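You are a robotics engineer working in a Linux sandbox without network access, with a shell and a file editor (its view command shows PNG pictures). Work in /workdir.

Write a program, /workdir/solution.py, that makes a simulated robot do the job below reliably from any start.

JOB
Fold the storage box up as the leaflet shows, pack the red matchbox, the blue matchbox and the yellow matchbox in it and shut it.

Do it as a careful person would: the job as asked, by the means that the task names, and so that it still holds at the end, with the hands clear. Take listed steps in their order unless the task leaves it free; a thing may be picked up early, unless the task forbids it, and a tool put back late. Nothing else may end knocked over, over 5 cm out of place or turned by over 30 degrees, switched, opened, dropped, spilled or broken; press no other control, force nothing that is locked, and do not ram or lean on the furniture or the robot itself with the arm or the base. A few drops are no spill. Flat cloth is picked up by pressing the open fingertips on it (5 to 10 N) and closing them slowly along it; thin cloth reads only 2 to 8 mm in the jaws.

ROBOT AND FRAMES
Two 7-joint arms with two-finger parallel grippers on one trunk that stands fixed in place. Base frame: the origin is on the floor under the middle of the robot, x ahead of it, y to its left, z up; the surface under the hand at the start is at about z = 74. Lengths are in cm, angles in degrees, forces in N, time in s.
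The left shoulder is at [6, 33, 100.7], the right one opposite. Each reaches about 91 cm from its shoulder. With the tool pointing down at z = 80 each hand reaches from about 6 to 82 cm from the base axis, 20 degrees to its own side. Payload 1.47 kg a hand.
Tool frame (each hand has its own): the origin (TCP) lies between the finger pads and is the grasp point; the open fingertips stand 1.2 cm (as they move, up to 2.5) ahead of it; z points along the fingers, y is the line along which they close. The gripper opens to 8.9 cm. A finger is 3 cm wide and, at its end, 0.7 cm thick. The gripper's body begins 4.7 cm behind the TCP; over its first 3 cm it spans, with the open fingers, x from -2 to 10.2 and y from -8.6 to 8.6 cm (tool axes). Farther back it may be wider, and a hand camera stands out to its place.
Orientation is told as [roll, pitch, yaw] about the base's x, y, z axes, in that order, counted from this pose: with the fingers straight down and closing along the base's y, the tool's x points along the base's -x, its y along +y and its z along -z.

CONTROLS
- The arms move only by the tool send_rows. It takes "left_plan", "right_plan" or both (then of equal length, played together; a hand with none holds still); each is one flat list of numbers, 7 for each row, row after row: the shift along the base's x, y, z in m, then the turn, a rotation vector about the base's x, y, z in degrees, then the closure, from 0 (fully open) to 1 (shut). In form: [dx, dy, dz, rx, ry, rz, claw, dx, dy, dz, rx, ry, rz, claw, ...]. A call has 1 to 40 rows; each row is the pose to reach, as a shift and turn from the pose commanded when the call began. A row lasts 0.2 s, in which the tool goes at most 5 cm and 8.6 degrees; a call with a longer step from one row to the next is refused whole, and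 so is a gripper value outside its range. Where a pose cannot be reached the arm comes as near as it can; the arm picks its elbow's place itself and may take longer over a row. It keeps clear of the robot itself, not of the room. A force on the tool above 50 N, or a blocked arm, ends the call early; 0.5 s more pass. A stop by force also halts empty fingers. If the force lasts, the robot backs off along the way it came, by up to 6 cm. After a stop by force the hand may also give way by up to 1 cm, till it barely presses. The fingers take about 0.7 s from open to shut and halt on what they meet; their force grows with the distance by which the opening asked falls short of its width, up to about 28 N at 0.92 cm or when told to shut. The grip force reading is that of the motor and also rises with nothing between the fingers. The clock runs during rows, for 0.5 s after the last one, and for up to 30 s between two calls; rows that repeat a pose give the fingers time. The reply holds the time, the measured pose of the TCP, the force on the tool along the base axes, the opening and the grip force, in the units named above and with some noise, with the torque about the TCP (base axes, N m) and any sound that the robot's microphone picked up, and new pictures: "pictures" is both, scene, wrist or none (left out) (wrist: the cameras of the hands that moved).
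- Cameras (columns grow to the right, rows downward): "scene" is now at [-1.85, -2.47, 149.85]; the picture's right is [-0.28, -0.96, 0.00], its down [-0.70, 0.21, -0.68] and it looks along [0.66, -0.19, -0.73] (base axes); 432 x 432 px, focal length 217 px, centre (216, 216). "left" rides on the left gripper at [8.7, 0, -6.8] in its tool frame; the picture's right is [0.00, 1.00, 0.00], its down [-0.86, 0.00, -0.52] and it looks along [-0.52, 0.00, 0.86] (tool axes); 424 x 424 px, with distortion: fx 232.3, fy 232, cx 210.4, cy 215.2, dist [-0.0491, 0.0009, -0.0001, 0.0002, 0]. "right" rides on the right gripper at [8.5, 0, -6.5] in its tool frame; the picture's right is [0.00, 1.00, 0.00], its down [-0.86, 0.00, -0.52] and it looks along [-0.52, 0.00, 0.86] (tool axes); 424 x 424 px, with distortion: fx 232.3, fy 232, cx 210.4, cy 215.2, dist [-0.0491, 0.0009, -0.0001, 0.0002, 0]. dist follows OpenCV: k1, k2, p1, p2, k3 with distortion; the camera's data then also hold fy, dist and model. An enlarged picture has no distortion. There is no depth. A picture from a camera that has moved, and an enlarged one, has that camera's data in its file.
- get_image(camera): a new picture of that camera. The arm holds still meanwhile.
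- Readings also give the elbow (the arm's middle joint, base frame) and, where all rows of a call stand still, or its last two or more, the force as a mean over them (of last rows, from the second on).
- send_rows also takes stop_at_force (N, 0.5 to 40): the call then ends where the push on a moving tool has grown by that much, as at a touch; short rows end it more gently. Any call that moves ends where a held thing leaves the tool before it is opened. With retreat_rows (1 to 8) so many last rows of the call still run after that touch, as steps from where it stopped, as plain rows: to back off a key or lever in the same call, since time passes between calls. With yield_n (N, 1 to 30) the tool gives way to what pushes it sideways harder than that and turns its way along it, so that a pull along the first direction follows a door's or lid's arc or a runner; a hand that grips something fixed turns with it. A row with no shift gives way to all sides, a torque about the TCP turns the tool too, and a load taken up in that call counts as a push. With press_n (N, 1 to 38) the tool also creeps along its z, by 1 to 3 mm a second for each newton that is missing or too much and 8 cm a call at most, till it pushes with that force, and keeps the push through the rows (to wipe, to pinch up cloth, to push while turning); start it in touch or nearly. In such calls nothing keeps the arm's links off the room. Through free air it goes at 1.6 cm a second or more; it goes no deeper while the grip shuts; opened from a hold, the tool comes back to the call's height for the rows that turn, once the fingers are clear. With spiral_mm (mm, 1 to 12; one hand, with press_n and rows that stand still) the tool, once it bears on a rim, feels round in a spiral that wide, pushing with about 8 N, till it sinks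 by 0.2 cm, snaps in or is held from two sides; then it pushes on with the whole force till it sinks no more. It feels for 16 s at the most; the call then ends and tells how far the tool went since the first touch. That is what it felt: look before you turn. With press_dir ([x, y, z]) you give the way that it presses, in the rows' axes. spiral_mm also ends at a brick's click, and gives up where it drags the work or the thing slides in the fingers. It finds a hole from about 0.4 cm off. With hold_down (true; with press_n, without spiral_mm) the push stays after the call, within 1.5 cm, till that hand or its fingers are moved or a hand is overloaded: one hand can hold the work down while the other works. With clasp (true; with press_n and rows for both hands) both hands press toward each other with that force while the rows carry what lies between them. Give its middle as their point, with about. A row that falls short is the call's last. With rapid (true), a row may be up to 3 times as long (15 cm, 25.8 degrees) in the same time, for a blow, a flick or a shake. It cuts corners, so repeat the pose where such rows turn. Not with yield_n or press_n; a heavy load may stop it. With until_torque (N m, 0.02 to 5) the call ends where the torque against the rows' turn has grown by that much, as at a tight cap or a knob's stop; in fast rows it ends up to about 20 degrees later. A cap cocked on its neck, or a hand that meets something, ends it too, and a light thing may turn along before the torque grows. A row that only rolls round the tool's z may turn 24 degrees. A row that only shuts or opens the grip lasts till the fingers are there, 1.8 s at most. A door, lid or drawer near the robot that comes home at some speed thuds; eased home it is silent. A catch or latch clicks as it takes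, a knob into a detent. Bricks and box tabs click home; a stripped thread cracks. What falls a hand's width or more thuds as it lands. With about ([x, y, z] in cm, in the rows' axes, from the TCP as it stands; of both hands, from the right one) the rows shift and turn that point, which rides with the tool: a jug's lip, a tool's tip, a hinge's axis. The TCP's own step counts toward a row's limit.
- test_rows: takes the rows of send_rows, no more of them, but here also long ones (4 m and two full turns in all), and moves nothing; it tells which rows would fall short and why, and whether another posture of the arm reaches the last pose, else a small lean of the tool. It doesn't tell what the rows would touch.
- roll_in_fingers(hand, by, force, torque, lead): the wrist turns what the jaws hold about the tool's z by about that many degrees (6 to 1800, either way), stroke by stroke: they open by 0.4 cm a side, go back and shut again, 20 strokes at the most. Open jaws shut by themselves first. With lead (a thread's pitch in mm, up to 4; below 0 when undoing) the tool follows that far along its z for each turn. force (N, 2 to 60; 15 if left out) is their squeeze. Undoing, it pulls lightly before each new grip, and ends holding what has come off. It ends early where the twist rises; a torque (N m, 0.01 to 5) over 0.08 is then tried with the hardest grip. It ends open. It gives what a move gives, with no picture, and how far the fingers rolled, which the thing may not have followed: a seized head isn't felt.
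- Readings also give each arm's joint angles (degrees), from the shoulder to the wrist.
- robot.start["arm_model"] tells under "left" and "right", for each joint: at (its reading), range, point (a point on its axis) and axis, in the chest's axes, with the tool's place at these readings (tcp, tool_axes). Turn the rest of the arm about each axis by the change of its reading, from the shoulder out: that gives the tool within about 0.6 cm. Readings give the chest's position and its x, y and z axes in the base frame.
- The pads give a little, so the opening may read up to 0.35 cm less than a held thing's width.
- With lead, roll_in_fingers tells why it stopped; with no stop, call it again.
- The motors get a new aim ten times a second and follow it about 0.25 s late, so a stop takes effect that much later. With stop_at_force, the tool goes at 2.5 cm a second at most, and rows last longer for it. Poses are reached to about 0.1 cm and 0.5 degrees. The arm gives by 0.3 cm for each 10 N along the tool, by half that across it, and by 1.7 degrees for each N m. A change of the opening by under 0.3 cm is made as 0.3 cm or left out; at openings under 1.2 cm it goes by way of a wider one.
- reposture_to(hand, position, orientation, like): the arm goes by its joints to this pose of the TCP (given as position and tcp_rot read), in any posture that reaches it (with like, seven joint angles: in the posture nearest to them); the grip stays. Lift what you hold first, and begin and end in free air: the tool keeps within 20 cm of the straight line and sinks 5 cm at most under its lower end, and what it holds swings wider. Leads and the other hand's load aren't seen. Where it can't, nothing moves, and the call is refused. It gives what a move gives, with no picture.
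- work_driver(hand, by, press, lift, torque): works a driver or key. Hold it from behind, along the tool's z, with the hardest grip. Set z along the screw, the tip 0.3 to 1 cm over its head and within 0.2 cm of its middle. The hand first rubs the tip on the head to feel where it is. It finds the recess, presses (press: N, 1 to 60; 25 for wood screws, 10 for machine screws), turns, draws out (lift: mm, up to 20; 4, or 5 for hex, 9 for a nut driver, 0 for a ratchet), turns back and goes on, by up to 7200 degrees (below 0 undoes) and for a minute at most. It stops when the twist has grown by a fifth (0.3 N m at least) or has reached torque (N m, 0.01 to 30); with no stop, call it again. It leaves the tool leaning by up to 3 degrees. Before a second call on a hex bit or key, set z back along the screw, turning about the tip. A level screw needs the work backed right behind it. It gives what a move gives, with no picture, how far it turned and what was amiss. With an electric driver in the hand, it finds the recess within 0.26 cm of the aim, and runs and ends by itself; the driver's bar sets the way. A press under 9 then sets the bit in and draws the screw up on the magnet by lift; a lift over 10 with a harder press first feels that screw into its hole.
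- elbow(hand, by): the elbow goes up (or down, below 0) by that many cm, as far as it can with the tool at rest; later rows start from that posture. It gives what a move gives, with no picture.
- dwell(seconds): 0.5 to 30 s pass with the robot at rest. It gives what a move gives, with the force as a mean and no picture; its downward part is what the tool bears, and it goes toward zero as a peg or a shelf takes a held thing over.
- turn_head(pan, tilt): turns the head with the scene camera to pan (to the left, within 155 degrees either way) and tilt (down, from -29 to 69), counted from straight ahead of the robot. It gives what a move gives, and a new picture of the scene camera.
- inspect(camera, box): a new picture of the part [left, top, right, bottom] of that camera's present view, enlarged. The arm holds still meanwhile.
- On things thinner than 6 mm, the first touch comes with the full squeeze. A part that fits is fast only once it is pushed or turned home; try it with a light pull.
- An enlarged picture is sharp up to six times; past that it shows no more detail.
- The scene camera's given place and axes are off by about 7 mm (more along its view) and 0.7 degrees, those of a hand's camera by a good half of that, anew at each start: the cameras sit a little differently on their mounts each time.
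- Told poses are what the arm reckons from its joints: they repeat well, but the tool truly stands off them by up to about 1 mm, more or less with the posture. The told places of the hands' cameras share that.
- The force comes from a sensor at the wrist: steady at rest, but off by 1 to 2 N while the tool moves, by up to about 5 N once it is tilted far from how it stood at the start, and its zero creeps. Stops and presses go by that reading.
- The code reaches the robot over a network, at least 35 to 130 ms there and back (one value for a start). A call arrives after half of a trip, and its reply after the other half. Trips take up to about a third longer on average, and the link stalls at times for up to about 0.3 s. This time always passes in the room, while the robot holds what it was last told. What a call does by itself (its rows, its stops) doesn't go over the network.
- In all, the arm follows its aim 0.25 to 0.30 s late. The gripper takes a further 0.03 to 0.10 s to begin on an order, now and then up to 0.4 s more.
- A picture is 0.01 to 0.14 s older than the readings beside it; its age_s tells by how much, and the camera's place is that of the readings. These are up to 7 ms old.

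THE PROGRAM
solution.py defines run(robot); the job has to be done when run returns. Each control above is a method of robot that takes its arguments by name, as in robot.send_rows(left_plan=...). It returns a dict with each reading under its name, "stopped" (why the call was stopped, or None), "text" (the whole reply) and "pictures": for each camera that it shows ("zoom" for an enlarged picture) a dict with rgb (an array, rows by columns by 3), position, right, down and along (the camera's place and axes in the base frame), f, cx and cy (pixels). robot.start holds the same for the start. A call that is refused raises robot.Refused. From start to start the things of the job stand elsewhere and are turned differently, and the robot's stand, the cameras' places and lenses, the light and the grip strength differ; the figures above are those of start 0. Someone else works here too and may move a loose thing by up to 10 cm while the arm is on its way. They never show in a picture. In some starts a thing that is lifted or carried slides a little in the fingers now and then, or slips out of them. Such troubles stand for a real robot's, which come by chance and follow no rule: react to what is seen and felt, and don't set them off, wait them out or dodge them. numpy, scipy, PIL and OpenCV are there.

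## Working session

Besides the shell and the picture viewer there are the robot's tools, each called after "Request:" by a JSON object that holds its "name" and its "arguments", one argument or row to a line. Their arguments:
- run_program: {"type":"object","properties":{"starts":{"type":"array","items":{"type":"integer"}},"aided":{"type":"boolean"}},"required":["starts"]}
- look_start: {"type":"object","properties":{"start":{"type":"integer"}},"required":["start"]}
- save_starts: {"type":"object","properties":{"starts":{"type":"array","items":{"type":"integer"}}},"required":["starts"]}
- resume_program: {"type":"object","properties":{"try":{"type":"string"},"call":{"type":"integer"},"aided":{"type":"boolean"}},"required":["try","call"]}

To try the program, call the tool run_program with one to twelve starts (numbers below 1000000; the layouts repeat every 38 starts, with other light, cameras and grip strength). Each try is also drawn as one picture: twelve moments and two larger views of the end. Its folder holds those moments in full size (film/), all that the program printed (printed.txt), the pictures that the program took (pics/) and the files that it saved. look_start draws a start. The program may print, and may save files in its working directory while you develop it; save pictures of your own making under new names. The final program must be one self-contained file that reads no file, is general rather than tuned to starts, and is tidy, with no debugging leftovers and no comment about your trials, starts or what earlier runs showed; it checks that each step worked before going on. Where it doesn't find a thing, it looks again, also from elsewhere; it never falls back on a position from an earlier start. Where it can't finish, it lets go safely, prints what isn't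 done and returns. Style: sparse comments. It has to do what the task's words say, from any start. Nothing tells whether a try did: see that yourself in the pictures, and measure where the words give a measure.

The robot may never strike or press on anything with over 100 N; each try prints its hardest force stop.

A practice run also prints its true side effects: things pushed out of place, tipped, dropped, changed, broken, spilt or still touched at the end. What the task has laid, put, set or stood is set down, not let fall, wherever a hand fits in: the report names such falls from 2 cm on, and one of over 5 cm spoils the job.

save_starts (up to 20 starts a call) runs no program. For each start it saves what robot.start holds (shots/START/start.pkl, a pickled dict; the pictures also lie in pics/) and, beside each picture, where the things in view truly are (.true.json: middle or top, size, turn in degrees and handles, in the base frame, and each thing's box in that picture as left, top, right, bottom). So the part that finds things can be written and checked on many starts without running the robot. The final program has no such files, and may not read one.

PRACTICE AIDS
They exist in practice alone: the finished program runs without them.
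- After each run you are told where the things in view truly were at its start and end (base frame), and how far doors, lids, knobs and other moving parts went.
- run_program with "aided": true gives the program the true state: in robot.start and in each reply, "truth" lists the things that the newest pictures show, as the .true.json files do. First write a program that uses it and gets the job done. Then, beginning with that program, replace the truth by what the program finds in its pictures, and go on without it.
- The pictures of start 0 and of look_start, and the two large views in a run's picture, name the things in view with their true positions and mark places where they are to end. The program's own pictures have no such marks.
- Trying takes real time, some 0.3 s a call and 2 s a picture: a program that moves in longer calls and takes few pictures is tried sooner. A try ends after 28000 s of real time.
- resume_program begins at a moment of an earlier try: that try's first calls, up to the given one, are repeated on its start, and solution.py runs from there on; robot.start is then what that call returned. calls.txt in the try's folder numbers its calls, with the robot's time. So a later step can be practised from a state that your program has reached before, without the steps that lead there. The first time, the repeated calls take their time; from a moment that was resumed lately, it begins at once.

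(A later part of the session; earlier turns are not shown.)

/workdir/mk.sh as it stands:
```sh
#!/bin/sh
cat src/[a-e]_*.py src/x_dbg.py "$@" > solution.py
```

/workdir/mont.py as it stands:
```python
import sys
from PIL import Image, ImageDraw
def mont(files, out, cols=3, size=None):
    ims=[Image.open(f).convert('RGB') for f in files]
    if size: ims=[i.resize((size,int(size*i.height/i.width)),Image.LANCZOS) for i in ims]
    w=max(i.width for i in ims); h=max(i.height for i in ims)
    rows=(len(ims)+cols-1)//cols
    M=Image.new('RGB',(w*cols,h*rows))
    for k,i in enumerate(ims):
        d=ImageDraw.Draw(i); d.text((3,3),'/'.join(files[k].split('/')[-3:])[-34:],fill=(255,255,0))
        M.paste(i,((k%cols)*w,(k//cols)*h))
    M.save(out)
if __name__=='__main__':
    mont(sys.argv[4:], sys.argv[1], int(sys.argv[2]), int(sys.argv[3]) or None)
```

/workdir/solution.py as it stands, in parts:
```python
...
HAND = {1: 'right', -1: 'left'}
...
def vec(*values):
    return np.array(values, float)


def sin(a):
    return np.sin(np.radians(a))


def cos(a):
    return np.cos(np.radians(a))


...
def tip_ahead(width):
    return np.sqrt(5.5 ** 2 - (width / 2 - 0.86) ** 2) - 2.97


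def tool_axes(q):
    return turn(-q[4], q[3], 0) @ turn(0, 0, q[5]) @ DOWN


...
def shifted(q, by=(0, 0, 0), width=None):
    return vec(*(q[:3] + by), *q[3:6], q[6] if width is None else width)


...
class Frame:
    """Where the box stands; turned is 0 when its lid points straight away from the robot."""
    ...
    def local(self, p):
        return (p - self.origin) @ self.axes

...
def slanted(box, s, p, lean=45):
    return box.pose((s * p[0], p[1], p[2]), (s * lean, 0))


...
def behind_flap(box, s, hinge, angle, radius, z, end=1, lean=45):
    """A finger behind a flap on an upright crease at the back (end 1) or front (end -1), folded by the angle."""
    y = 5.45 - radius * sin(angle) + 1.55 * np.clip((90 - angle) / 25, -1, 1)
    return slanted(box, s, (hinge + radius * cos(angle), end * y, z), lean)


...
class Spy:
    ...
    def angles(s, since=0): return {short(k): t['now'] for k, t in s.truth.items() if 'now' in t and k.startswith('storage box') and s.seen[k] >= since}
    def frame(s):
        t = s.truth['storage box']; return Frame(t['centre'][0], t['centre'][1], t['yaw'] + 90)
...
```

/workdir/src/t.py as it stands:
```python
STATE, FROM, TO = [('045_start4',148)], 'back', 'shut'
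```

```bash
cd /workdir && cat runs/047_start4/trace.txt | cut -c1-170
```

```text
149 back t263 r tip[22.  -5.  16.9] F[ 0.1  0.2 -0.1] w0.00 
150 back t266 r tip[ 3.8 -5.8  1.9] F[-0.2 -0.3 -0.1] w5.03 
151 back t268 r tip[ 3.8 -5.3  2. ] F[-0.  -0.1  0.1] w0.20 
152 back t268 l tip[-22.   -5.   16.8] F[ 0.1  0.3 -0.1] w0.00 
153 back t271 l tip[-6.   8.7  3.7] F[ 0.3  0.2 -0.2] w0.00 
154 back t272 l tip[-6.   8.8  1.4] F[ 0.3  0.4 -0.1] w0.00 
155 back t274 l tip[-6.   8.8  0.9] F[0.4 0.2 0.3] w0.00 stopped in row 4 (left hand): touch
156 back t275 l tip[-6.   8.8  0.8] F[-1.6 -1.6  6. ] w0.00 
157 back t281 r tip[ 3.9  1.2 10.9] F[ 1.6 -1.6  0.8] w0.20 
158 back t283 l tip[-20.1  -2.1  17.4] F[ 0.4  0.4 -0.1] w0.00 
159 back t286 r tip[ 3.8 -5.3  2. ] F[-0.3  0.2  0.1] w0.20 
160 back t288 l tip[-6.   0.1  3.6] F[ 0.7  0.2 -0.1] w0.00 
161 back t290 l tip[-5.9  0.1  1.4] F[ 0.2  0.1 -0.3] w0.00 
162 back t291 l tip[-5.9  0.1  0.8] F[0.  0.2 0.7] w0.00 stopped in row 4 (left hand): touch
163 back t292 l tip[-5.8  0.2  0.7] F[-4.7 -3.4 13.8] w0.00 
164 back t294 r tip[ 3.8 -5.6  2. ] F[0.  0.1 0.1] w2.99 
165 back t296 r tip[ 3.8 -5.5 10. ] F[-0.3  0.2  0. ] w2.99 
166 back t300 r tip[22. -5. 17.] F[ 0.3  0.2 -0.4] w0.00 
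167 back t303 r tip[10.6 18.3  1.3] F[ 2.7  1.2 -0.1] w0.00 
168 back t307 r tip[9.4 5.6 9.8] F[2.7 2.7 0.4] w0.00 
169 back t309 r tip[ 9.3 16.2  5.4] F[ 0.2  0.2 -0.3] w0.00 
170 back t310 l tip[-8.2 -0.1  5.8] F[0.3 0.4 0. ] w0.00 
171 back t312 l tip[-17.5  -0.    3.1] F[0.4 0.4 0.3] w5.97 
172 back t314 l tip[-17.5  -0.    0.9] F[ 0.2  0.2 -0.1] w5.97 
173 back t315 l tip[-17.4   0.    0.4] F[-0.1  0.   0.7] w5.97 stopped in row 4 (left hand): touch
174 back t316 l tip[-17.4   0.1   0.3] F[-4.5 -3.4 14.1] w6.15 
175 back t320 r tip[5.5 3.8 3.4] F[-0.5  2.   0.8] w0.00 
176 back t321 r tip[5.5 3.2 2.7] F[-0.9  3.9 10.3] w0.00 
178 back t336 r tip[18.  10.9  9. ] F[ 0.3  0.2 -0.2] w0.00 
179 back t337 l tip[-17.5  -0.    6.9] F[ 0.   0.  -0.4] w5.97 stopped in row 2 (left hand): the held thing left the tool; the commanded pose is now the measured one
180 back t338 l tip[-17.5   0.1   8.2] F[-0.1  0.2 -0.1] w5.97 
181 back t340 l tip[-22.1  -5.1  17. ] F[ 0.4  0.1 -0.2] w0.00 
182 back t342 r tip[22. -5. 17.] F[-0.1  0.2  0. ] w0.00 
183 back t345 r tip[ 0.1 -1.1 23.5] F[-0.2  0.  -0.1] w8.84 
187 earsL t353 l tip[-22.  -5.  17.] F[ 0.2  0.2 -0.3] w0.00 
188 earsL t358 r tip[21.9 -5.  17.1] F[ 0.5  0.2 -0.2] w0.00 
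189 earsL t360 r tip[ 3.8 -5.7  2. ] F[-0.1  0.  -0.1] w5.03 
190 earsL t362 r tip[ 3.7 -5.3  2.1] F[-0.3  0.1  0.1] w0.20 
191 earsL t365 l tip[-12.3   8.5   1.6] F[ 0.5  0.  -0.2] w0.00 
192 earsL t369 l tip[-5.8  3.   1.6] F[-1.4 -0.2 -0.4] w0.00 
193 earsL t371 l tip[-16.4   3.    7.6] F[ 0.8  0.4 -0.3] w0.00 
194 earsL t373 l tip[-12.3  -8.5   1.6] F[ 0.7 -0.1 -0.3] w0.00 
195 earsL t377 l tip[-5.8 -2.9  1.6] F[0.5 0.8 0. ] w0.00 
196 earsL t379 l tip[-16.4  -3.1   7.6] F[ 0.5  0.1 -0.3] w0.00 
197 earsL t381 l tip[-7.6 10.9  6.3] F[-19.5   7.1  21.5] w0.00 
198 earsL t383 l tip[-7.5  9.   6.5] F[-16.8   9.7  24.3] w0.00 
199 earsL t385 l tip[-16.1   4.   12.9] F[ 0.4  0.  -0.3] w0.00 
200 earsL t387 r tip[ 3.8 -5.6  2. ] F[-0.1  0.1  0. ] w2.99 
201 earsL t388 r tip[ 3.7 -5.6 10. ] F[-0.2  0.2 -0.1] w2.99 
202 earsL t390 l tip[-22.   -5.1  17. ] F[ 0.4  0.  -0.3] w0.00 
203 earsL t392 r tip[21.9 -5.  17. ] F[ 0.1 -0.  -0.1] w0.00 
204 earsL t396 r tip[-0.2 -0.9 23.5] F[0.  0.1 0.1] w8.87 
208 earsR t398 r tip[22.1 -5.  17. ] F[0.1 0.2 0.4] w0.00 
209 earsR t406 l tip[-22.  -5.  17.] F[ 0.4  0.1 -0.4] w0.00 
210 earsR t409 l tip[-3.8 -5.8  2. ] F[ 0.3  0.4 -0.4] w5.03 
211 earsR t411 l tip[-3.8 -5.4  2. ] F[-0.6 -0.1  1.8] w0.20 
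212 earsR t414 r tip[12.4  8.4  1.7] F[ 0.4  0.6 -0.3] w0.00 
213 earsR t418 r tip[5.9 3.1 1.7] F[0.9 0.1 0. ] w0.00 
214 earsR t420 r tip[16.5  3.   7.6] F[-0.   0.5 -0.1] w0.00 
215 earsR t422 r tip[12.5 -8.6  1.7] F[0.4 0.1 0.1] w0.00 
216 earsR t426 r tip[ 5.8 -2.9  1.5] F[0.5 0.7 0.1] w0.00 
217 earsR t428 r tip[16.3 -3.   7.5] F[ 0.4 -0.1 -0.2] w0.00 
218 earsR t430 r tip[6.4 9.  4.1] F[ 0.4  0.4 -0.1] w0.00 
219 earsR t432 r tip[6.4 6.7 4.1] F[ 0.6  1.1 -0.1] w0.00 
220 earsR t434 r tip[15.8  4.  12.9] F[ 0.2  0.3 -0.5] w0.00 
221 earsR t436 l tip[-3.8 -5.6  2. ] F[-0.1  0.1  0. ] w3.04 
222 earsR t437 l tip[-3.8 -5.6 10. ] F[-0.1  0.   0.1] w3.04 
223 earsR t439 l tip[-22.1  -5.   17. ] F[ 0.2  0.4 -0.3] w0.00 
224 earsR t440 r tip[22. -5. 17.] F[ 0.   0.3 -0.5] w0.00 
225 earsR t442 r tip[ 0.1 -1.  23.6] F[ 0.   0.2 -0.1] w8.87 
229 outR t445 r tip[22.1 -5.  17.1] F[ 0.1  0.1 -0.1] w0.00 
230 outR t446 l tip[-22.   -5.1  17. ] F[ 0.2  0.2 -0.1] w0.00 
231 outR t449 l tip[-3.8 -5.8  2. ] F[ 0.   0.2 -0.1] w5.00 
232 outR t451 l tip[-3.8 -5.4  2.1] F[-0.3 -0.6  2.6] w0.20 
233 outR t452 l tip[-4.4 -5.4  3. ] F[-0.4  0.6  1.9] w0.20 
234 outR t454 r tip[22.6 -1.5  7.1] F[ 0.7  0.6 -0.9] w0.00 
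235 outR t456 r tip[17.6 -1.5  1. ] F[ 0.2  0.2 -0.2] w0.00 
236 outR t457 l tip[-3.8 -5.5  2.1] F[-0.5  0.3  1.8] w0.20 
237 outR t462 r tip[ 9.3 -0.4  4.6] F[ 0.9  0.3 -0.6] w0.00 
238 outR t464 r tip[20.1 -0.4  6.4] F[ 0.4  0.6 -0.2] w0.00 
239 outR t466 l tip[-3.7 -5.6  1.9] F[-0.1  0.1 -0.1] w2.99 
240 outR t467 l tip[-3.8 -5.6  9.9] F[-0.2  0.3 -0.4] w2.99 
241 outR t469 l tip[-22.1  -5.   17. ] F[0.5 0.4 0. ] w0.00 
242 outR t470 r tip[22.  -4.9 16.9] F[ 0.1  0.4 -0.2] w0.00 
243 outR t473 r tip[-0.1 -1.  23.4] F[-0.1  0.1  0. ] w8.84 
247 outL t481 l tip[-22.  -5.  17.] F[ 0.3  0.5 -0.2] w0.00 
248 outL t485 r tip[21.9 -5.  17. ] F[ 0.2  0.2 -0.2] w0.00 
249 outL t488 r tip[ 3.8 -5.8  1.9] F[-0.  -0.1  0. ] w4.96 
250 outL t490 r tip[ 3.7 -5.3  2. ] F[-0.2 -0.9  2.6] w0.20 
251 outL t491 r tip[ 4.2 -5.4  3. ] F[-0.6 -0.   1.3] w0.20 
252 outL t493 l tip[-22.6  -1.6   7. ] F[ 0.3  0.2 -0.4] w0.00 
253 outL t494 l tip[-17.5  -1.5   1. ] F[ 0.5  0.3 -0.2] w0.00 
254 outL t496 r tip[ 3.8 -5.4  2.1] F[ 1.5 -0.6  2.5] w0.20 
255 outL t501 l tip[-9.2 -0.4  4.5] F[ 0.   0.3 -0.2] w0.00 
256 outL t503 l tip[-20.2  -0.4   6.5] F[ 0.8  0.4 -0.3] w0.00 
257 outL t505 r tip[ 3.7 -5.6  2. ] F[-0.1  0.   0. ] w2.99 
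258 outL t506 r tip[ 3.7 -5.6 10. ] F[-0.  -0.3  0.3] w2.99 
259 outL t508 l tip[-22.1  -5.   16.9] F[ 0.3  0.6 -0.2] w0.00 
260 outL t510 r tip[22. -5. 17.] F[-0.1  0.1 -0.2] w0.00 
261 outL t513 r tip[-0.1 -1.  23.5] F[-0.1 -0.3 -0.2] w8.87 
265 inL t514 l tip[-21.9  -5.   17.1] F[ 0.2  0.2 -0.1] w0.00 
266 inL t519 r tip[21.9 -5.  17. ] F[-0.1  0.1 -0.1] w0.00 
267 inL t522 r tip[ 3.7 -5.8  2. ] F[0.3 0.4 0. ] w5.03 
268 inL t523 r tip[ 3.7 -5.3  2. ] F[-0.  -0.2 -0.2] w0.20 
269 inL t524 r tip[ 3.8 -5.4  2. ] F[ 0.2 -0.1  0. ] w0.20 
270 inL t526 l tip[-17.1  -0.4   3.4] F[ 0.7  0.2 -0.2] w0.00 
271 inL t528 l tip[-11.9  -0.4   6.6] F[0.1 0.2 0. ] w4.20 
272 inL t532 l tip[-7.6 -0.5  4.4] F[-0.   0.6  2. ] w2.96 
273 inL t534 l tip[-6.9 -0.5  2.8] F[0.4 0.6 1. ] w3.60 
274 inL t536 l tip[-7.1 -0.5  2.1] F[-0.1  0.1  0.6] w3.04 
275 inL t537 l tip[-7.6 -0.4  2. ] F[-0.7  0.3  0.1] w2.04 
276 inL t539 l tip[-8.1 -0.4  2. ] F[-1.8  0.3  0. ] w1.09 
277 inL t540 l tip[-8.3 -0.4  2.2] F[-0.8 -0.1 -0.9] w0.65 
278 inL t546 l tip[-8.3 -0.4  2.1] F[ 0.1 -0.2 -0.1] w0.65 
279 inL t548 l tip[-8.3 -0.4  2.2] F[0.6 0.3 0.1] w2.52 
280 inL t549 l tip[-8.4 -0.5  7.7] F[-0.   0.4 -0.6] w2.52 
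281 inL t550 l tip[-8.2 -0.5  7.1] F[0.3 0.5 0. ] w0.00 
282 inL t553 l tip[-7.9 -0.4  5.8] F[ 0.5 -1.2  8.8] w0.00 
283 inL t554 l tip[-8.4 -0.5  7.8] F[-0.1  0.4 -1.2] w0.00 
284 inL t555 l tip[-8.2 -0.4  5.5] F[0.1 0.5 2.2] w2.48 stopped in row 4 (left hand): the force on the tool passed its limit at 50 N (the readings are from after the stop
```

```bash
cd /workdir && ls runs/047_start4/pics; python3 mont.py tmp/m.png 4 400 $(ls runs/047_start4/pics/*zoom.png | tail -10)
```

```text
180_zoom.json
180_zoom.png
221_right.json
221_right.png
222_zoom.json
222_zoom.png
223_zoom.json
223_zoom.png
245_right.json
245_right.png
246_zoom.json
246_zoom.png
247_zoom.json
247_zoom.png
268_right.json
268_right.png
269_zoom.json
269_zoom.png
270_zoom.json
270_zoom.png
287_right.json
287_right.png
288_zoom.json
288_zoom.png
289_zoom.json
289_zoom.png
306_right.json
306_right.png
307_zoom.json
307_zoom.png
308_zoom.json
308_zoom.png
```

View /workdir/tmp/m.png

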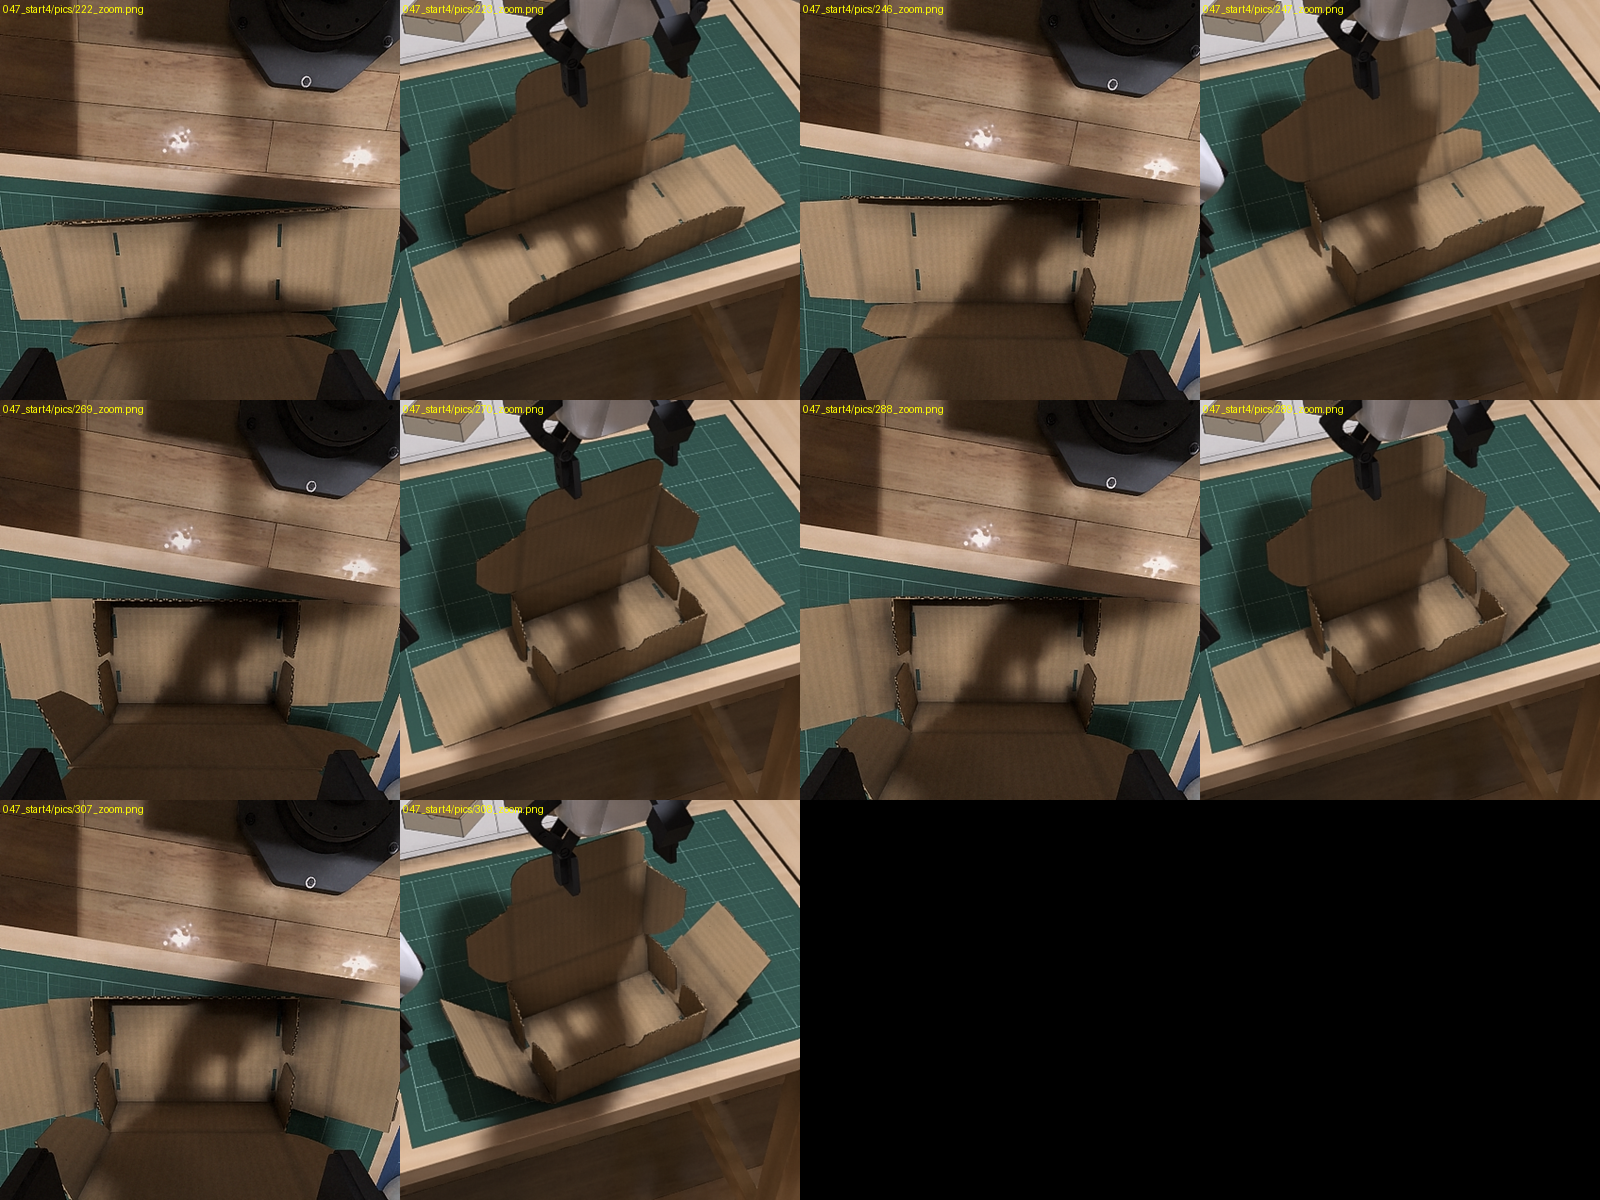

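```bash
cd /workdir && cat dev/clear.py; cat dev/dry3.py | head -70; grep -n "click" runs/038_start0/printed.txt | head; grep -n "BW\|BW=" runs/038_start0/printed.txt | head -5; sed -n 75,130p dev/steps.py
```

```text
import json,numpy as np,sys
from scipy.spatial.transform import Rotation as Rot
DOWN=np.diag([-1.,1,-1])
def turn(v): return Rot.from_rotvec(np.radians(v)).as_matrix()
def axes(q): return turn([-q[4],q[3],0])@turn([0,0,q[5]])@DOWN
def box(x,y,d,n=3): return np.array([(a,b,-c) for a in np.linspace(*x,n) for b in np.linspace(*y,n) for c in np.linspace(*d,n)])
def hull(w):
    P=[]
    for s in (1,-1):
        P+=[box((-1.55,1.55),(s*w/2,s*(w/2+.6)),(0,3.7)),box((-1,1),(s*w/2,s*(w/2+1.4)),(.9,4.4))]
        e=5.3+.37*w
        P+=[np.array([(x,s*(w/2+1.3+(e-w/2-1.3)*f),-(4.2+1.8*f)) for x in(-1.5,1.5) for f in np.linspace(0,1,5)]),box((-1.5,1.5),(s*5,s*e),(6,8))]
    P+=[box((-2,3.6),(-5,5),(6.9,17),6),box((3,10.9),(-2.2,2.2),(7.8,12.5),4),box((-5.5,-2),(-2.5,2.5),(10.3,14.5))]
    P+=[np.array([(4.6*np.cos(a),4.6*np.sin(a),-d) for a in np.linspace(0,6.28,13) for d in np.linspace(17,32,8)])]
    return np.concatenate(P)
def sdbox(P,c,h):
    d=abs(P-c)-h; return np.linalg.norm(np.maximum(d,0),axis=1)+np.minimum(d.max(1),0)
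def sdcyl(P,c,r,z):
    d=np.stack([np.linalg.norm(P[:,:2]-c,axis=1)-r,P[:,2]-z],1); return np.linalg.norm(np.maximum(d,0),axis=1)+np.minimum(d.max(1),0)
def clearance(q,edge,sh,H=None):
    P=q[:3]+(hull(q[6]) if H is None else H)@axes(q).T
    o=np.array([edge,sh,0])
    D={'pot':sdcyl(P,o[:2]+(21.5,1.5),3.2,80.6),'brush':sdcyl(P,o[:2]+(22.9,1.5),1.2,92),'ydr':sdbox(P,o+(14,10.5,79.2),np.array([2.75,3.95,5.15])),'rdr':sdbox(P,o+(27.5,10,79.2),np.array([3.95,2.75,5.15]))}
    k=min(D,key=lambda k:D[k].min()); return D[k].min(),k
def stretch(q,side=-1):
    z=axes(q)[:,2]; v=q[:3]-26.9*z-(6,33*side,100.7); a=v@z
    return np.hypot(a,np.linalg.norm(v-a*z)-7.6)
EDGE={0:37,1:47,2:42,3:27,4:47,5:47,6:37,7:42,8:27,9:42,10:37,11:37,12:47,13:42,14:27,15:22,16:42,17:42,18:37,19:37}
def truth(n):
    T={}
    for c in ('scene','left','right'):
        for t in json.load(open(f'/workdir/shots/{n}/pics/000_{c}.true.json'))['things']: T[t['name']]=t
    return T
if __name__=='__main__':
  for n in range(20):
    T=truth(n); g=T.get('glue pot'); 
    if not g: print(n,[ (k,t['centre']) for k,t in T.items() if 'stor' not in k and 'match' not in k]); continue
    edge,sh=g['centre'][0]-21.5,g['centre'][1]-1.5
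    out=''
    for k in ('red','yellow'):
        t=T[k+' matchbox']; C=[]
        for j in range(4):
            yaw=(t['yaw']+90*j+20)%360-20; w=(3.8,5.4)[j%2]+1.6
            for lam in range(-30,41,5):
                u=np.array([np.cos(np.radians(yaw)),np.sin(np.radians(yaw))])
                q=np.array([*t['centre'][:2],74.3+1.55*abs(np.sin(np.radians(lam))),*(lam*u),yaw,w])
                if stretch(q)>64 or yaw>310: continue
                P=q[:3]+hull(w)@axes(q).T; P=P[(P[:,2]<93)]
                over=np.maximum(P[:,1]-(sh-4),0).max()
                C.append((over+abs(lam)*.03,clearance(q,edge,sh),yaw,lam))
        if not C: out+=f' {k} NONE'; continue
        c=min(C); best=max(C,key=lambda c:c[1][0])
        out+=f' | {k[0]} {t["centre"][0]-edge:5.1f} {t["centre"][1]-sh:5.1f} clr {c[1][0]:5.1f} {c[1][1]:5s} yaw {c[2]:3.0f} lam {c[3]:3d} best {best[1][0]:4.1f}'
    print(f'{n:2d}',edge,sh,out)
from dry2 import *
for edge,sh in ((22,0),(22,5),(27,0),(27,5),(32,0),(37,0),(37,5),(42,0),(47,0),(47,5)):
    j.mat=SimpleNamespace(edge=edge,left=sh-4.7); S.plan(None,j); w=j.work
    for k,D in DD.items(): print(edge,sh,k,'%.1f %.1f %.0f'%(*w.origin[:2],w.turned),fmt(ev(D,*w.origin[:2],w.turned,edge,sh)))
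11:off r tip[ 3.  -2.6 13.3] F[-0.4 -0.   0.1] w0.00 | [43.0, -26.1, 74.1] -93.0 0 | BW=91 L=92 TF=88 
13:BW=91 L=92 TF=88
    x, z = 8.57 - GRIP, 2.0 * cos(a)
    return F.q((s * (8.57 - x * cos(tip) + z * sin(tip)), FRONT - 2 * sin(a), x * sin(tip) + z * cos(tip) + 0.35 * sin(tip)), (s * tip, -a), outward(s))
def side_v(F, s, x, z, lean, w, y=-0.4, back=8):
    R = F.R @ turn([0, s * lean, 0]) @ turn([back, 0, 0]) @ rz(90) @ DOWN
    return pose_of(F.at(s * (x + w / 2 * cos(lean)), y, z - w / 2 * sin(lean)), R, F.turned, w)
def raise_side(b, F, s):
    h, o = HAND[s], HAND[-s]
    b.move({o: [lean_out(F, -s, 3, 12)], h: [side_q(F, s, (25, 0, 7))]})
    b.go(h, side_q(F, s, (23, 0, 1.0)), side_q(F, s, (17.5, 0, 1.0)), v=2)
    b.go(o, lean_out(F, -s, 2)); snap(b); rep(b, h, 'level', F)
    def at(a, r, w=0): return side_v(F, s, 8.9 + r * cos(a), r * sin(a), 45, w)
    b.go(h, at(25, 8.5), at(45, 8.2), at(65, 8), at(78, 8.2, 4.2), v=1.5); snap(b); rep(b, h, 'up', F)
def nudge(b, F, s):
    h = HAND[s]
    b.go(h, side_q(F, s, (16, 11, 8)), side_q(F, s, (6.5, 11, 4.2)))
    b.go(h, side_q(F, s, (6.5, 6.75, 4.2)), v=1.5, wait=5); snap(b); rep(b, h, 'nudge', F)
    b.go(h, side_q(F, s, (6.5, 9, 4.2)), side_q(F, s, (16, 9, 8))); snap(b); rep(b, h, 'off', F)
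def vee(F, s, t):
    r = 2.75 - 0.4 * min(t / 100, 1)
    x0, r = (8.57, r) if t <= 90 else (8.1, r - 0.47)
    off = 0.1 + 0.59 * sin(max(45 - t, 0))
    x, z = x0 - r * sin(t) + off * cos(t), 5.45 + r * cos(t) + off * sin(t)
    lean = min(45, (180 - t) / 2)
    return side_v(F, s, x, z + 0.2, lean, 4.1 if t < 90 else (8.72 - x) / cos(lean))
def roll_side(b, F, s):
    h = HAND[s]
    def at(t, z, lean):
        x = 8.1 - 0.1 / cos(180 - t) - (5.45 - z) * np.tan(np.radians(180 - t))
        return side_v(F, s, x, z + 0.2, lean, (8.62 - x) / cos(lean))
    b.go(h, *[vee(F, s, t) for t in range(0, 111, 10)], v=0.6, w=4); snap(b); rep(b, h, 110, F)
    for t, z, lean in ((130, 3.0, 15), (145, 2.1, 8), (158, 1.8, 4), (170, 1.9, 2), (180, 2.0, 0)):
        b.go(h, at(t, z, lean), v=0.4, w=4, wait=2); snap(b); rep(b, h, t, F)
    b.by(h, width=0, wait=5); snap(b); rep(b, h, 'pinch', F)
    b.by(h, width=2.5, wait=3); b.by(h, (0, 0, 6)); snap(b); rep(b, h, 'open', F)
def seat(b, F, s):
    h = HAND[s]
    b.go(h, side_v(F, s, 8.2, 7, 0, 0, back=5), wait=2); b.by(h, (0, 0, -2), v=0.2, stop_at_force=10); snap(b); rep(b, h, 'seat', F)
    b.by(h, (0, 0, 4)); snap(b); rep(b, h, 'off', F)
def squeeze(b, F, s):
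    h = HAND[s]
    b.go(h, side_v(F, s, 7.05, 7, 0, 2.5), side_v(F, s, 7.05, 2.2, 0, 2.5), wait=1)
    b.by(h, width=0, wait=4); rep(b, h, 'squeeze', F)
    b.by(h, width=2.5, wait=2); b.by(h, (0, 0, 5)); snap(b); rep(b, h, 'open', F)
def wing(b, F, s, most=162, lean=55):
    h = HAND[s]
    def at(e, r=2.9): return side_q(F, s, (8.25 + r * cos(e), 5.45 - r * sin(e) + 1.55 * np.clip((90 - e) / 25, -1, 1), 8.9), lean)
    start = side_q(F, s, (11.3, 8.5, 8.9), lean)
    b.go(h, but(start, d=F.R @ V(s * 7, -6, 3)), but(start, d=F.R @ V(s * 7, 0, 0)), start)
    for E in ((0, 25, 50, 70, 90, 115, 140, most),):
        b.go(h, *[at(e) for e in E], v=1.5); snap(b); rep(b, h, E[-1], F)
    b.robot.dwell(seconds=8)
    b.go(h, at(130), at(100), at(80), but(at(80), d=F.R @ V(s * 7, 0, 3))); snap(b); rep(b, h, 'wing off', F)
def hold_side(b, F, s):
    l = 25
    press(b, HAND[s], F.q((s * (8.1 + 1.55 * cos(l)), 0, 5.55 - 1.0 * sin(l)), (s * l, 0), outward(s), 6), 12); rep(b, HAND[s], 'hold', F)
def corner(F, y, z, edge): return side_q(F, 1, (3, y - edge * 1.55, z + 0.38), 40)
```

```bash
cd /workdir && cat dev/dry2.py | head -60; cat dev/rect.py; cat dev/cal1.py
```

```text
import sys; sys.path.insert(0,'dev'); sys.path.insert(0,'.')
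import numpy as np, clear
import solution as S
from types import SimpleNamespace
class A(S.Arms):
    def __init__(s): s.pose={'right':S.vec(-5,-22,91,0,0,0,0),'left':S.vec(-5,22,91,0,0,0,0)}; s.log=[]; s.last={'text':'click'}; s.tag=''
    def go(s,h,*p,step=4,swing=7.5,wait=0,**k):
        r=s.rows(h,p,2.5,10); s.log+=[(s.tag,h,q) for q in r]; s.pose[h]=r[-1]; return k.get('stop_at_force',9)<3
    def width(s,h): return .2
    def dwell(s,t): pass
j=S.Job.__new__(S.Job); j.arms=a=A(); j.mat=SimpleNamespace(edge=0,left=0); j.measure=lambda:None
steps=S.plan(None,j); j.box=S.Frame(0,0,0)
for n,f in steps[4:]:
    if n.startswith('pack'): continue
    a.tag=n; f(); j.look()
def pre(tags,h):
    L=[(t,q) for t,hh,q in a.log if t in tags and hh==h]; Q=np.array([q for t,q in L]); Z=np.array([clear.axes(q)[:,2] for q in Q])
    P=np.concatenate([q[:3]+clear.hull(q[6])@clear.axes(q).T for q in Q]); P=P[(P[:,1]>12)&(P[:,2]<96)]; P=np.unique(np.round(P*2)/2,axis=0)
    return [t for t,q in L],Q[:,:3],Z,P
def ev(D,x,y,t,edge,sh):
    R=clear.turn([0,0,t]); o=np.array([x,y,0]); out=[]
    for h,side in (('right',-1),('left',1)):
        T,Q,Z,P=D[h]; z=Z@R.T; v=Q@R.T+o-26.9*z-(6,33*side,100.7); aa=(v*z).sum(1)
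        st=np.hypot(aa,np.linalg.norm(v-aa[:,None]*z,axis=1)-7.6); out+=[(st.max(),T[st.argmax()]),(st.min(),T[st.argmin()])]
    P=P@R.T+o; e=np.array([edge,sh,0])
    c=min((clear.sdcyl(P,e[:2]+(21.5,1.5),3.2,80.6).min(),'pot'),(clear.sdcyl(P,e[:2]+(22.9,1.5),1.2,92).min(),'brush'),(clear.sdbox(P,e+(14,10.5,79.2),np.array([2.75,3.95,5.15])).min(),'ydr'))
    return out[0],out[1],out[2],c
names=[n for n,_ in steps[4:]]
DD={k:{h:pre(tags,h) for h in('right','left')} for k,tags in (('W1',names[:2]),('W2',names[2:]))}
def fmt(r): return 'Rmax %.1f %s Rmin %.1f %s Lmax %.1f %s clr %.1f %s'%tuple(v for p in r for v in p)
if __name__=='__main__':
  for k,D in DD.items():
    for edge,sh in ((22,0),(27,0),(27,5),(37,0),(42,0),(47,0),(47,5)):
        best=[]
        for t in range(-15,26,5):
            lo=edge+0.8+5.35*np.cos(np.radians(t))+8.6*abs(np.sin(np.radians(t)))
            for x in sorted({lo,lo+2,max(lo,34),max(lo,36),max(lo,38)}):
                for y in range(-38,-17,2):
                    r=ev(D,x,y,t,edge,sh); best.append((min(64-r[0][0],r[1][0]-15.5,64-r[2][0],r[3][0]-1.5,3)-abs(t)*.005,x,y,t,r))
        b=max(best,key=lambda b:b[0]); print(k,edge,sh,'x%.1f y%d t%d'%b[1:4],fmt(b[4]))
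import numpy as np, cv2, json
def load(f):
    d=json.load(open(f[:-4]+'.json')); d['rgb']=cv2.imread(f)[:,:,::-1].copy(); return d
def project(pic,P):
    d=P-np.array(pic['position']); z=d@np.array(pic['along'])
    x=d@np.array(pic['right'])/z; y=d@np.array(pic['down'])/z
    if 'dist' in pic:
        k1,k2,p1,p2,k3=pic['dist']; r=x*x+y*y; s=1+k1*r+k2*r*r+k3*r**3
        x,y=x*s+2*p1*x*y+p2*(r+2*x*x),y*s+p1*(r+2*y*y)+2*p2*x*y
    return np.stack([pic['cx']+pic['f']*x,pic['cy']+pic.get('fy',pic['f'])*y],-1)
def rect(pic,c,yaw,xr,yr,s,z=74.15):
    a=np.radians(yaw); X,Y=np.meshgrid(np.arange(xr[0],xr[1],1/s),np.arange(yr[1],yr[0],-1/s))
    P=np.stack([c[0]+X*np.cos(a)-Y*np.sin(a),c[1]+X*np.sin(a)+Y*np.cos(a),X*0+z],-1)
    uv=project(pic,P).astype(np.float32)-0.5
    return cv2.remap(pic['rgb'],uv[...,0],uv[...,1],cv2.INTER_CUBIC)
import sys; sys.path.insert(0,'dev')
from rect import *
from scipy.optimize import least_squares
from scipy.spatial.transform import Rotation as Rot
np.set_printoptions(precision=3, suppress=True, linewidth=200)
P=[load(f'runs/015_start0/pics/{n:03d}_right.png') for n in (6,10,13,17,20)]
def fix(p,x):
    A=np.array([p['right'],p['down'],p['along']]).T
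    q=dict(p); q['position']=np.array(p['position'])+A@x[:3]
    A=A@Rot.from_rotvec(np.radians(x[3:6])).as_matrix()
    q['right'],q['down'],q['along']=A.T
    return q
for p in P:
    f=p['rgb'].astype(np.float32)
    d=(f[...,0]-f[...,1])/(f.sum(2)+10)
    m=np.ones(d.shape,np.float32); m[255:,:135]=0; m[255:,280:]=0; m[380:]=0; m[:3]=0; m[:,:3]=0; m[:,-3:]=0
    p['d']=np.clip((d+0.12)/0.19,0,1); p['m']=m
def rs(p,key,c,yaw,xr,yr,s,z=74.17):
    q=dict(p); q['rgb']=p[key]; return rect(q,c,yaw,xr,yr,s,z)
x=np.zeros(6)
c=(48.3,-33.9)
for sig in (4,2,1):
    for p in P: p['b']=cv2.GaussianBlur(p['d'],(0,0),sig)
    M=[rs(fix(p,x),'m',c,-85,(-21,21),(-9,27),4)>0.99 for p in P]
    def res(x):
        I=[rs(fix(p,x),'b',c,-85,(-21,21),(-9,27),4) for p in P]
        return np.concatenate([(I[i]-I[j])[M[i]&M[j]] for i in range(5) for j in range(i)]+[x*0.05])
    def jac(x):
        return np.array([(res(x+e*0.05)-res(x-e*0.05))/0.1 for e in np.eye(6)]).T
    r=least_squares(res,x,jac,loss='soft_l1',f_scale=0.1,max_nfev=15); x=r.x; print(sig,x,r.cost)
np.save('tmp/cal0.npy',x)
s=25
I=[rs(fix(p,x),'rgb',c,-85,(-21,21),(-12,28),s).astype(float) for p in P]; M=[np.clip(rs(fix(p,x),'m',c,-85,(-21,21),(-12,28),s),0,1)[...,None] for p in P]
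A=sum(i*m for i,m in zip(I,M))/(sum(M)+1e-6)
cv2.imwrite('tmp/r.png',A[:,:,::-1].astype(np.uint8))
```

```bash
cd /workdir && cat > src/b1_card.py <<'EOF'


# ---------------------------------------------------------------- the card

THICK = 0.17


def mirrored(half):
    return half + [(-x, y) for x, y in half[::-1]]


def make_panels():
    """name: parent, the way from its crease outward, the crease's place along that way, flat outline."""
    notch = [(1.05 * cos(a), -10.7 + 1.05 * sin(a)) for a in (0, 30, 60)]
    corner = [(5.13 + 2.2 * cos(a), 23.95 + 2.2 * sin(a)) for a in (0, 30, 60, 90)]
    panels = {'floor': (None, None, 0, mirrored([(8.57, -5.35), (8.57, 5.35)])),
              'front': ('floor', (0, -1), 5.35, mirrored([(8.35, -5.35), (8.35, -10.7)] + notch)),
              'back': ('floor', (0, 1), 5.35, mirrored([(8.35, 5.35), (8.35, 10.8)])),
              'lid': ('back', (0, 1), 10.8, mirrored([(7.8, 10.8), (7.8, 21.2)])),
              'tuck': ('lid', (0, 1), 21.2, mirrored([(7.33, 21.2)] + corner))}
    ear = [(8.35, 10.47), (10.9, 10.47), (13.33, 9.0), (13.33, 5.95), (12.98, 5.6), (8.35, 5.6)]
    wing = [(7.8, 11.0), (9.3, 11.6), (11, 13.3), (12.35, 15.4), (12.35, 19.25), (7.8, 20.8)]
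    for s, side in HAND.items():
        for name, parent, crease, outline in (
                ('front ear', 'front', 8.35, [(x, -y) for x, y in ear]), ('back ear', 'back', 8.35, ear), ('wing', 'lid', 7.8, wing),
                ('outer', 'floor', 8.57, [(8.57, -5.4), (14, -5.4), (14, 5.4), (8.57, 5.4)]),
                ('top', side + ' outer', 14, [(14, -5.1), (14.47, -5.1), (14.47, 5.1), (14, 5.1)]),
                ('inner', side + ' top', 14.47, [(14.47, -4.85), (19.73, -4.85), (19.73, 4.85), (14.47, 4.85)])):
            panels[side + ' ' + name] = parent, (s, 0), crease, [(s * x, y) for x, y in outline]
    return panels


PANELS = make_panels()


def folded(angles):
    """Each panel's turn and shift from the flat blank, in the box frame."""
    placed = {}
    for name, (parent, way, crease, _) in PANELS.items():
        if parent is None:
            placed[name] = np.eye(3), np.zeros(3)
            continue
        a, (x, y) = np.radians(angles.get(name, 0)), way
        cross = np.array([[0, 0, -x], [0, 0, -y], [x, y, 0]])
        fold = np.eye(3) + np.sin(a) * cross + (1 - np.cos(a)) * cross @ cross
        hinge, (axes, shift) = vec(x * crease, y * crease, THICK / 2), placed[parent]
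        placed[name] = axes @ fold, shift + axes @ (hinge - fold @ hinge)
    return placed
EOF
sed -i 's#src/\[a-e\]_\*.py#src/[a-e]*_*.py#' mk.sh; cat mk.sh; ./mk.sh src/y_aid.py src/t.py
cat > dev/touch.py <<'EOF'
import sys; sys.path.insert(0,'dev'); sys.path.insert(0,'.')
import numpy as np, cv2, solution as S
from solution import *
def box(x,y,d,h=.4): 
    f=lambda a:np.linspace(*a,int(abs(a[1]-a[0])/h)+2)
    X,Y,D=np.meshgrid(f(x),f(y),f(d),indexing='ij'); m=np.zeros(X.shape,bool); m[[0,-1]]=m[:,[0,-1]]=m[:,:,[0,-1]]=True
    return np.stack([X[m],Y[m],-D[m]],1)
FIX={'body':box((-2,2.2),(-5,5),(6.9,10),.6),'body2':box((-3.6,3.6),(-5,5),(10,17),.8),'cam':box((3,10.9),(-2.2,2.2),(7.8,12.5),.6),'small':box((-5.5,-2),(-2.5,2.5),(10.3,14.5),.5)}
def hull(w):
    e=5.3+.35*w; up=tip_ahead(0)-tip_ahead(w)
    H={'plate':np.concatenate([box((-1.55,1.55),(s*w/2,s*(w/2+.59)),(0,3.75)) for s in(1,-1)]),
       'rib':np.concatenate([box((-.8,.8),(s*(w/2+.6),s*(w/2+1.25)),(.9,4.4)) for s in(1,-1)]),
       'link':np.array([(x,s*(w/2+1.0+(e-w/2-1.0)*f),-(4.35+(1.85-up)*f)) for s in(1,-1) for x in np.linspace(-1.5,1.5,7) for f in np.linspace(0,1,10)]+[(x,s*e,-d+up) for s in(1,-1) for x in np.linspace(-1.5,1.5,7) for d in (6.6,7,7.5)])}
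    H.update({k:v+(0,0,up) for k,v in FIX.items()}); return H
def sdpoly(P,poly):
    poly=np.array(poly); d=np.full(len(P),1e9); inside=np.zeros(len(P),bool)
    for a,b in zip(poly,np.roll(poly,-1,0)):
        e=b-a; t=np.clip((P-a)@e/(e@e),0,1); d=np.minimum(d,np.linalg.norm(P-a-t[:,None]*e,axis=1))
        if e[1]: inside^=((a[1]>P[:,1])!=(b[1]>P[:,1]))&(P[:,0]<a[0]+e[0]*(P[:,1]-a[1])/e[1])
    return np.where(inside,-d,d)
B=Frame(0,0,0)
def gaps(q,angles,F=B):
    out={}; pl=folded(angles); A=tool_axes(q)
    for part,H in hull(q[6]).items():
        P=F.local(q[:3]+H@A.T); out[part,'table']=P[:,2].min()
        for n,(R,t) in pl.items():
            L=(P-t)@R; z=L[:,2]-.085
            if abs(z).min()>2.5: continue
            m=abs(z)<2.5; s=sdpoly(L[m,:2],PANELS[n][3]); z=abs(z[m])
            near=z<.3
            out[part,n]=min(np.hypot(np.maximum(s,0),z).min()-.085, s[near].min() if near.any() and s[near].min()<0 else 9)
    return out
def sweep(path,angles,skip=(),lim=1.0,n=6,F=B):
    worst={}
    if isinstance(angles,dict): angles=[angles]*len(path)
    for i in range(len(path)-1):
        for f in np.linspace(0,1,n):
            a={k:angles[i].get(k,0)*(1-f)+angles[i+1].get(k,0)*f for k in {*angles[i],*angles[i+1]}}
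            for k,v in gaps(path[i]+(path[i+1]-path[i])*f,a,F).items():
                if k not in skip and v<worst.get(k,(lim,))[0]: worst[k]=(v,i+f)
    return ' | '.join('%s/%s %.1f@%.1f'%(*k,*v) for k,v in sorted(worst.items(),key=lambda kv:kv[1]))
EOF
cat > tmp/t1.py <<'EOF'
import sys; sys.path.insert(0,'dev')
from touch import *
s=1
for bw in (88,78):
  for end in (1,-1):
    ear='right '+('back' if end>0 else 'front')+' ear'
    A={'front':85,'back':bw}
    if end<0: A['right back ear']=85
    at=lambda a,r=3.1: behind_flap(B,s,8.8,a,r,1.6,end)
    start=slanted(B,s,(12.3,end*8.5,1.6))
    P=[(shifted(start,B.way(3,-3,13)),0),(shifted(start,B.way(1,0,9)),0),(start,0),(at(0,3.7),0),(at(25,3.6),25),(at(50,3.3),50)]+[(at(a),a) for a in (70,90,115,165,110)]+[(at(80),85),(shifted(at(80),B.way(7,0,6)),85)]
    print(bw,end,sweep([p for p,a in P],[{**A,ear:a} for p,a in P],skip=[('plate',ear)]))
EOF
python3 tmp/t1.py
```

```text
#!/bin/sh
cat src/[a-e]*_*.py src/x_dbg.py "$@" > solution.py
88 1 body2/right wing -2.2@9.4 | rib/right back ear -2.0@6.8 | link/right wing -1.2@5.8 | body/right wing -1.1@6.2 | small/right wing -1.0@9.0 | body/lid 0.5@9.0 | plate/back 0.7@9.0 | link/right back ear 0.8@9.0 | link/back 0.9@9.0 | link/lid 0.9@9.0
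88 -1 rib/right front ear -2.1@6.8 | plate/right back ear -0.1@8.0 | rib/right back ear 0.6@8.0 | plate/front 0.7@9.0
78 1 rib/right back ear -2.2@6.8 | small/right wing -1.0@9.0 | link/right wing 0.4@3.8 | rib/right wing 0.4@1.2 | plate/right wing 0.5@1.0 | body2/right wing 0.6@9.0 | body/right wing 0.6@4.6 | plate/back 0.8@9.0
78 -1 rib/right front ear -2.1@6.8 | plate/right back ear 0.1@8.0 | plate/front 0.7@9.0 | rib/right back ear 0.8@8.0
```

```bash
cd /workdir && cat > tmp/t1.py <<'EOF'
import sys; sys.path.insert(0,'dev')
from touch import *
s=1; end=1
ear='right back ear'
for fe in (0,85):
 for z in (1.8,2.6):
  for a,r in ((0,3.9),(25,3.6),(50,3.3),(70,3.1),(90,3.1),(115,3.1),(165,3.1)):
    best=[]
    for lx in (20,30,38,45):
      for ly in (0,10,15,20,25,30):
        q=behind_flap(B,s,8.8,a,r,z,end); q[3:5]=B.way(lx,-ly,0)[:2]
        g={}
        for bw in (92,76):
            for k,v in gaps(q,{'front':85,'back':bw,ear:a,'right front ear':fe}).items():
                if k[1]==ear and k[0] in('plate','rib') or k==('plate','back') or k[0]=='plate' and k[1] in('table','floor','right outer','right front ear'): continue
                g[k]=min(g.get(k,9),v)
        k=min(g,key=g.get); best.append((round(g[k],1),lx,ly,k))
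    print(fe,z,a,sorted(best)[::-1][:3])
EOF
time python3 tmp/t1.py
```

```text
0 1.8 0 [(np.float64(1.0), 45, 25, ('cam', 'table')), (np.float64(1.0), 45, 20, ('link', 'right wing')), (np.float64(0.9), 45, 15, ('link', 'right wing'))]
0 1.8 25 [(np.float64(1.0), 45, 25, ('cam', 'table')), (np.float64(1.0), 38, 25, ('body', 'right wing')), (np.float64(0.8), 30, 25, ('link', 'right wing'))]
0 1.8 50 [(np.float64(1.2), 38, 20, ('body', 'right wing')), (np.float64(1.1), 45, 20, ('rib', 'right outer')), (np.float64(1.0), 45, 25, ('cam', 'table'))]
0 1.8 70 [(np.float64(1.2), 45, 15, ('rib', 'right outer')), (np.float64(1.2), 38, 20, ('cam', 'right front ear')), (np.float64(1.1), 45, 20, ('rib', 'right outer'))]
0 1.8 90 [(np.float64(1.2), 45, 15, ('rib', 'right outer')), (np.float64(1.1), 38, 15, ('small', 'right wing')), (np.float64(1.0), 38, 20, ('cam', 'right front ear'))]
0 1.8 115 [(np.float64(1.3), 20, 20, ('cam', 'right front ear')), (np.float64(1.1), 38, 15, ('small', 'right wing')), (np.float64(1.1), 30, 20, ('cam', 'right front ear'))]
0 1.8 165 [(np.float64(-0.1), 20, 25, ('cam', 'right front ear')), (np.float64(-0.7), 45, 15, ('small', 'right wing')), (np.float64(-0.7), 20, 30, ('cam', 'right front ear'))]
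0 2.6 0 [(np.float64(0.9), 45, 25, ('link', 'right wing')), (np.float64(0.9), 45, 20, ('link', 'right wing')), (np.float64(0.9), 45, 10, ('link', 'right wing'))]
0 2.6 25 [(np.float64(1.3), 45, 25, ('link', 'right wing')), (np.float64(1.1), 38, 30, ('cam', 'right front ear')), (np.float64(1.0), 30, 30, ('cam', 'right front ear'))]
0 2.6 50 [(np.float64(1.5), 45, 25, ('cam', 'right front ear')), (np.float64(1.5), 38, 25, ('cam', 'right front ear')), (np.float64(1.4), 30, 25, ('link', 'right wing'))]
0 2.6 70 [(np.float64(1.7), 45, 20, ('rib', 'back')), (np.float64(1.3), 38, 20, ('body2', 'right wing')), (np.float64(1.2), 45, 15, ('body', 'right wing'))]
0 2.6 90 [(np.float64(1.8), 45, 15, ('body2', 'right wing')), (np.float64(1.5), 38, 20, ('small', 'right wing')), (np.float64(1.5), 20, 25, ('cam', 'right front ear'))]
0 2.6 115 [(np.float64(1.9), 20, 20, ('small', 'right wing')), (np.float64(1.7), 30, 20, ('cam', 'right front ear')), (np.float64(1.6), 20, 25, ('cam', 'right front ear'))]
0 2.6 165 [(np.float64(0.6), 20, 25, ('cam', 'right front ear')), (np.float64(-0.1), 20, 30, ('cam', 'right front ear')), (np.float64(-0.2), 30, 25, ('cam', 'right front ear'))]
85 1.8 0 [(np.float64(1.0), 45, 25, ('cam', 'table')), (np.float64(1.0), 45, 20, ('link', 'right wing')), (np.float64(0.9), 45, 15, ('link', 'right wing'))]
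85 1.8 25 [(np.float64(1.3), 30, 30, ('cam', 'table')), (np.float64(1.1), 20, 30, ('link', 'right wing')), (np.float64(1.0), 45, 25, ('cam', 'table'))]
85 1.8 50 [(np.float64(1.2), 38, 25, ('rib', 'right outer')), (np.float64(1.2), 38, 20, ('body', 'right wing')), (np.float64(1.1), 45, 20, ('rib', 'right outer'))]
85 1.8 70 [(np.float64(1.3), 38, 20, ('rib', 'right outer')), (np.float64(1.2), 45, 15, ('rib', 'right outer')), (np.float64(1.2), 38, 25, ('rib', 'right outer'))]
85 1.8 90 [(np.float64(1.3), 38, 20, ('rib', 'right outer')), (np.float64(1.2), 45, 15, ('rib', 'right outer')), (np.float64(1.1), 45, 20, ('rib', 'right outer'))]
85 1.8 115 [(np.float64(0.5), 45, 10, ('rib', 'right front ear')), (np.float64(0.4), 30, 15, ('rib', 'right front ear')), (np.float64(0.3), 30, 20, ('rib', 'right front ear'))]
85 1.8 165 [(np.float64(0.4), 45, 25, ('cam', 'front')), (np.float64(0.3), 38, 25, ('cam', 'front')), (np.float64(0.1), 30, 25, ('cam', 'front'))]
85 2.6 0 [(np.float64(0.9), 45, 25, ('link', 'right wing')), (np.float64(0.9), 45, 20, ('link', 'right wing')), (np.float64(0.9), 45, 10, ('link', 'right wing'))]
85 2.6 25 [(np.float64(1.4), 38, 30, ('cam', 'table')), (np.float64(1.3), 45, 25, ('link', 'right wing')), (np.float64(1.2), 30, 30, ('link', 'right wing'))]
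85 2.6 50 [(np.float64(1.8), 45, 25, ('cam', 'table')), (np.float64(1.6), 38, 25, ('link', 'right wing')), (np.float64(1.6), 30, 30, ('link', 'right back ear'))]
85 2.6 70 [(np.float64(1.8), 45, 25, ('rib', 'back')), (np.float64(1.7), 45, 20, ('rib', 'back')), (np.float64(1.6), 38, 25, ('rib', 'back'))]
85 2.6 90 [(np.float64(1.7), 45, 15, ('rib', 'right front ear')), (np.float64(1.6), 45, 20, ('rib', 'right front ear')), (np.float64(1.5), 38, 20, ('small', 'right wing'))]
85 2.6 115 [(np.float64(0.7), 45, 10, ('rib', 'right front ear')), (np.float64(0.5), 45, 15, ('rib', 'right front ear')), (np.float64(0.5), 38, 15, ('rib', 'right front ear'))]
85 2.6 165 [(np.float64(0.9), 45, 25, ('cam', 'front')), (np.float64(0.8), 38, 25, ('cam', 'front')), (np.float64(0.8), 30, 25, ('cam', 'front'))]
real	0m16.971s
user	0m17.147s
sys	0m0.016s
```

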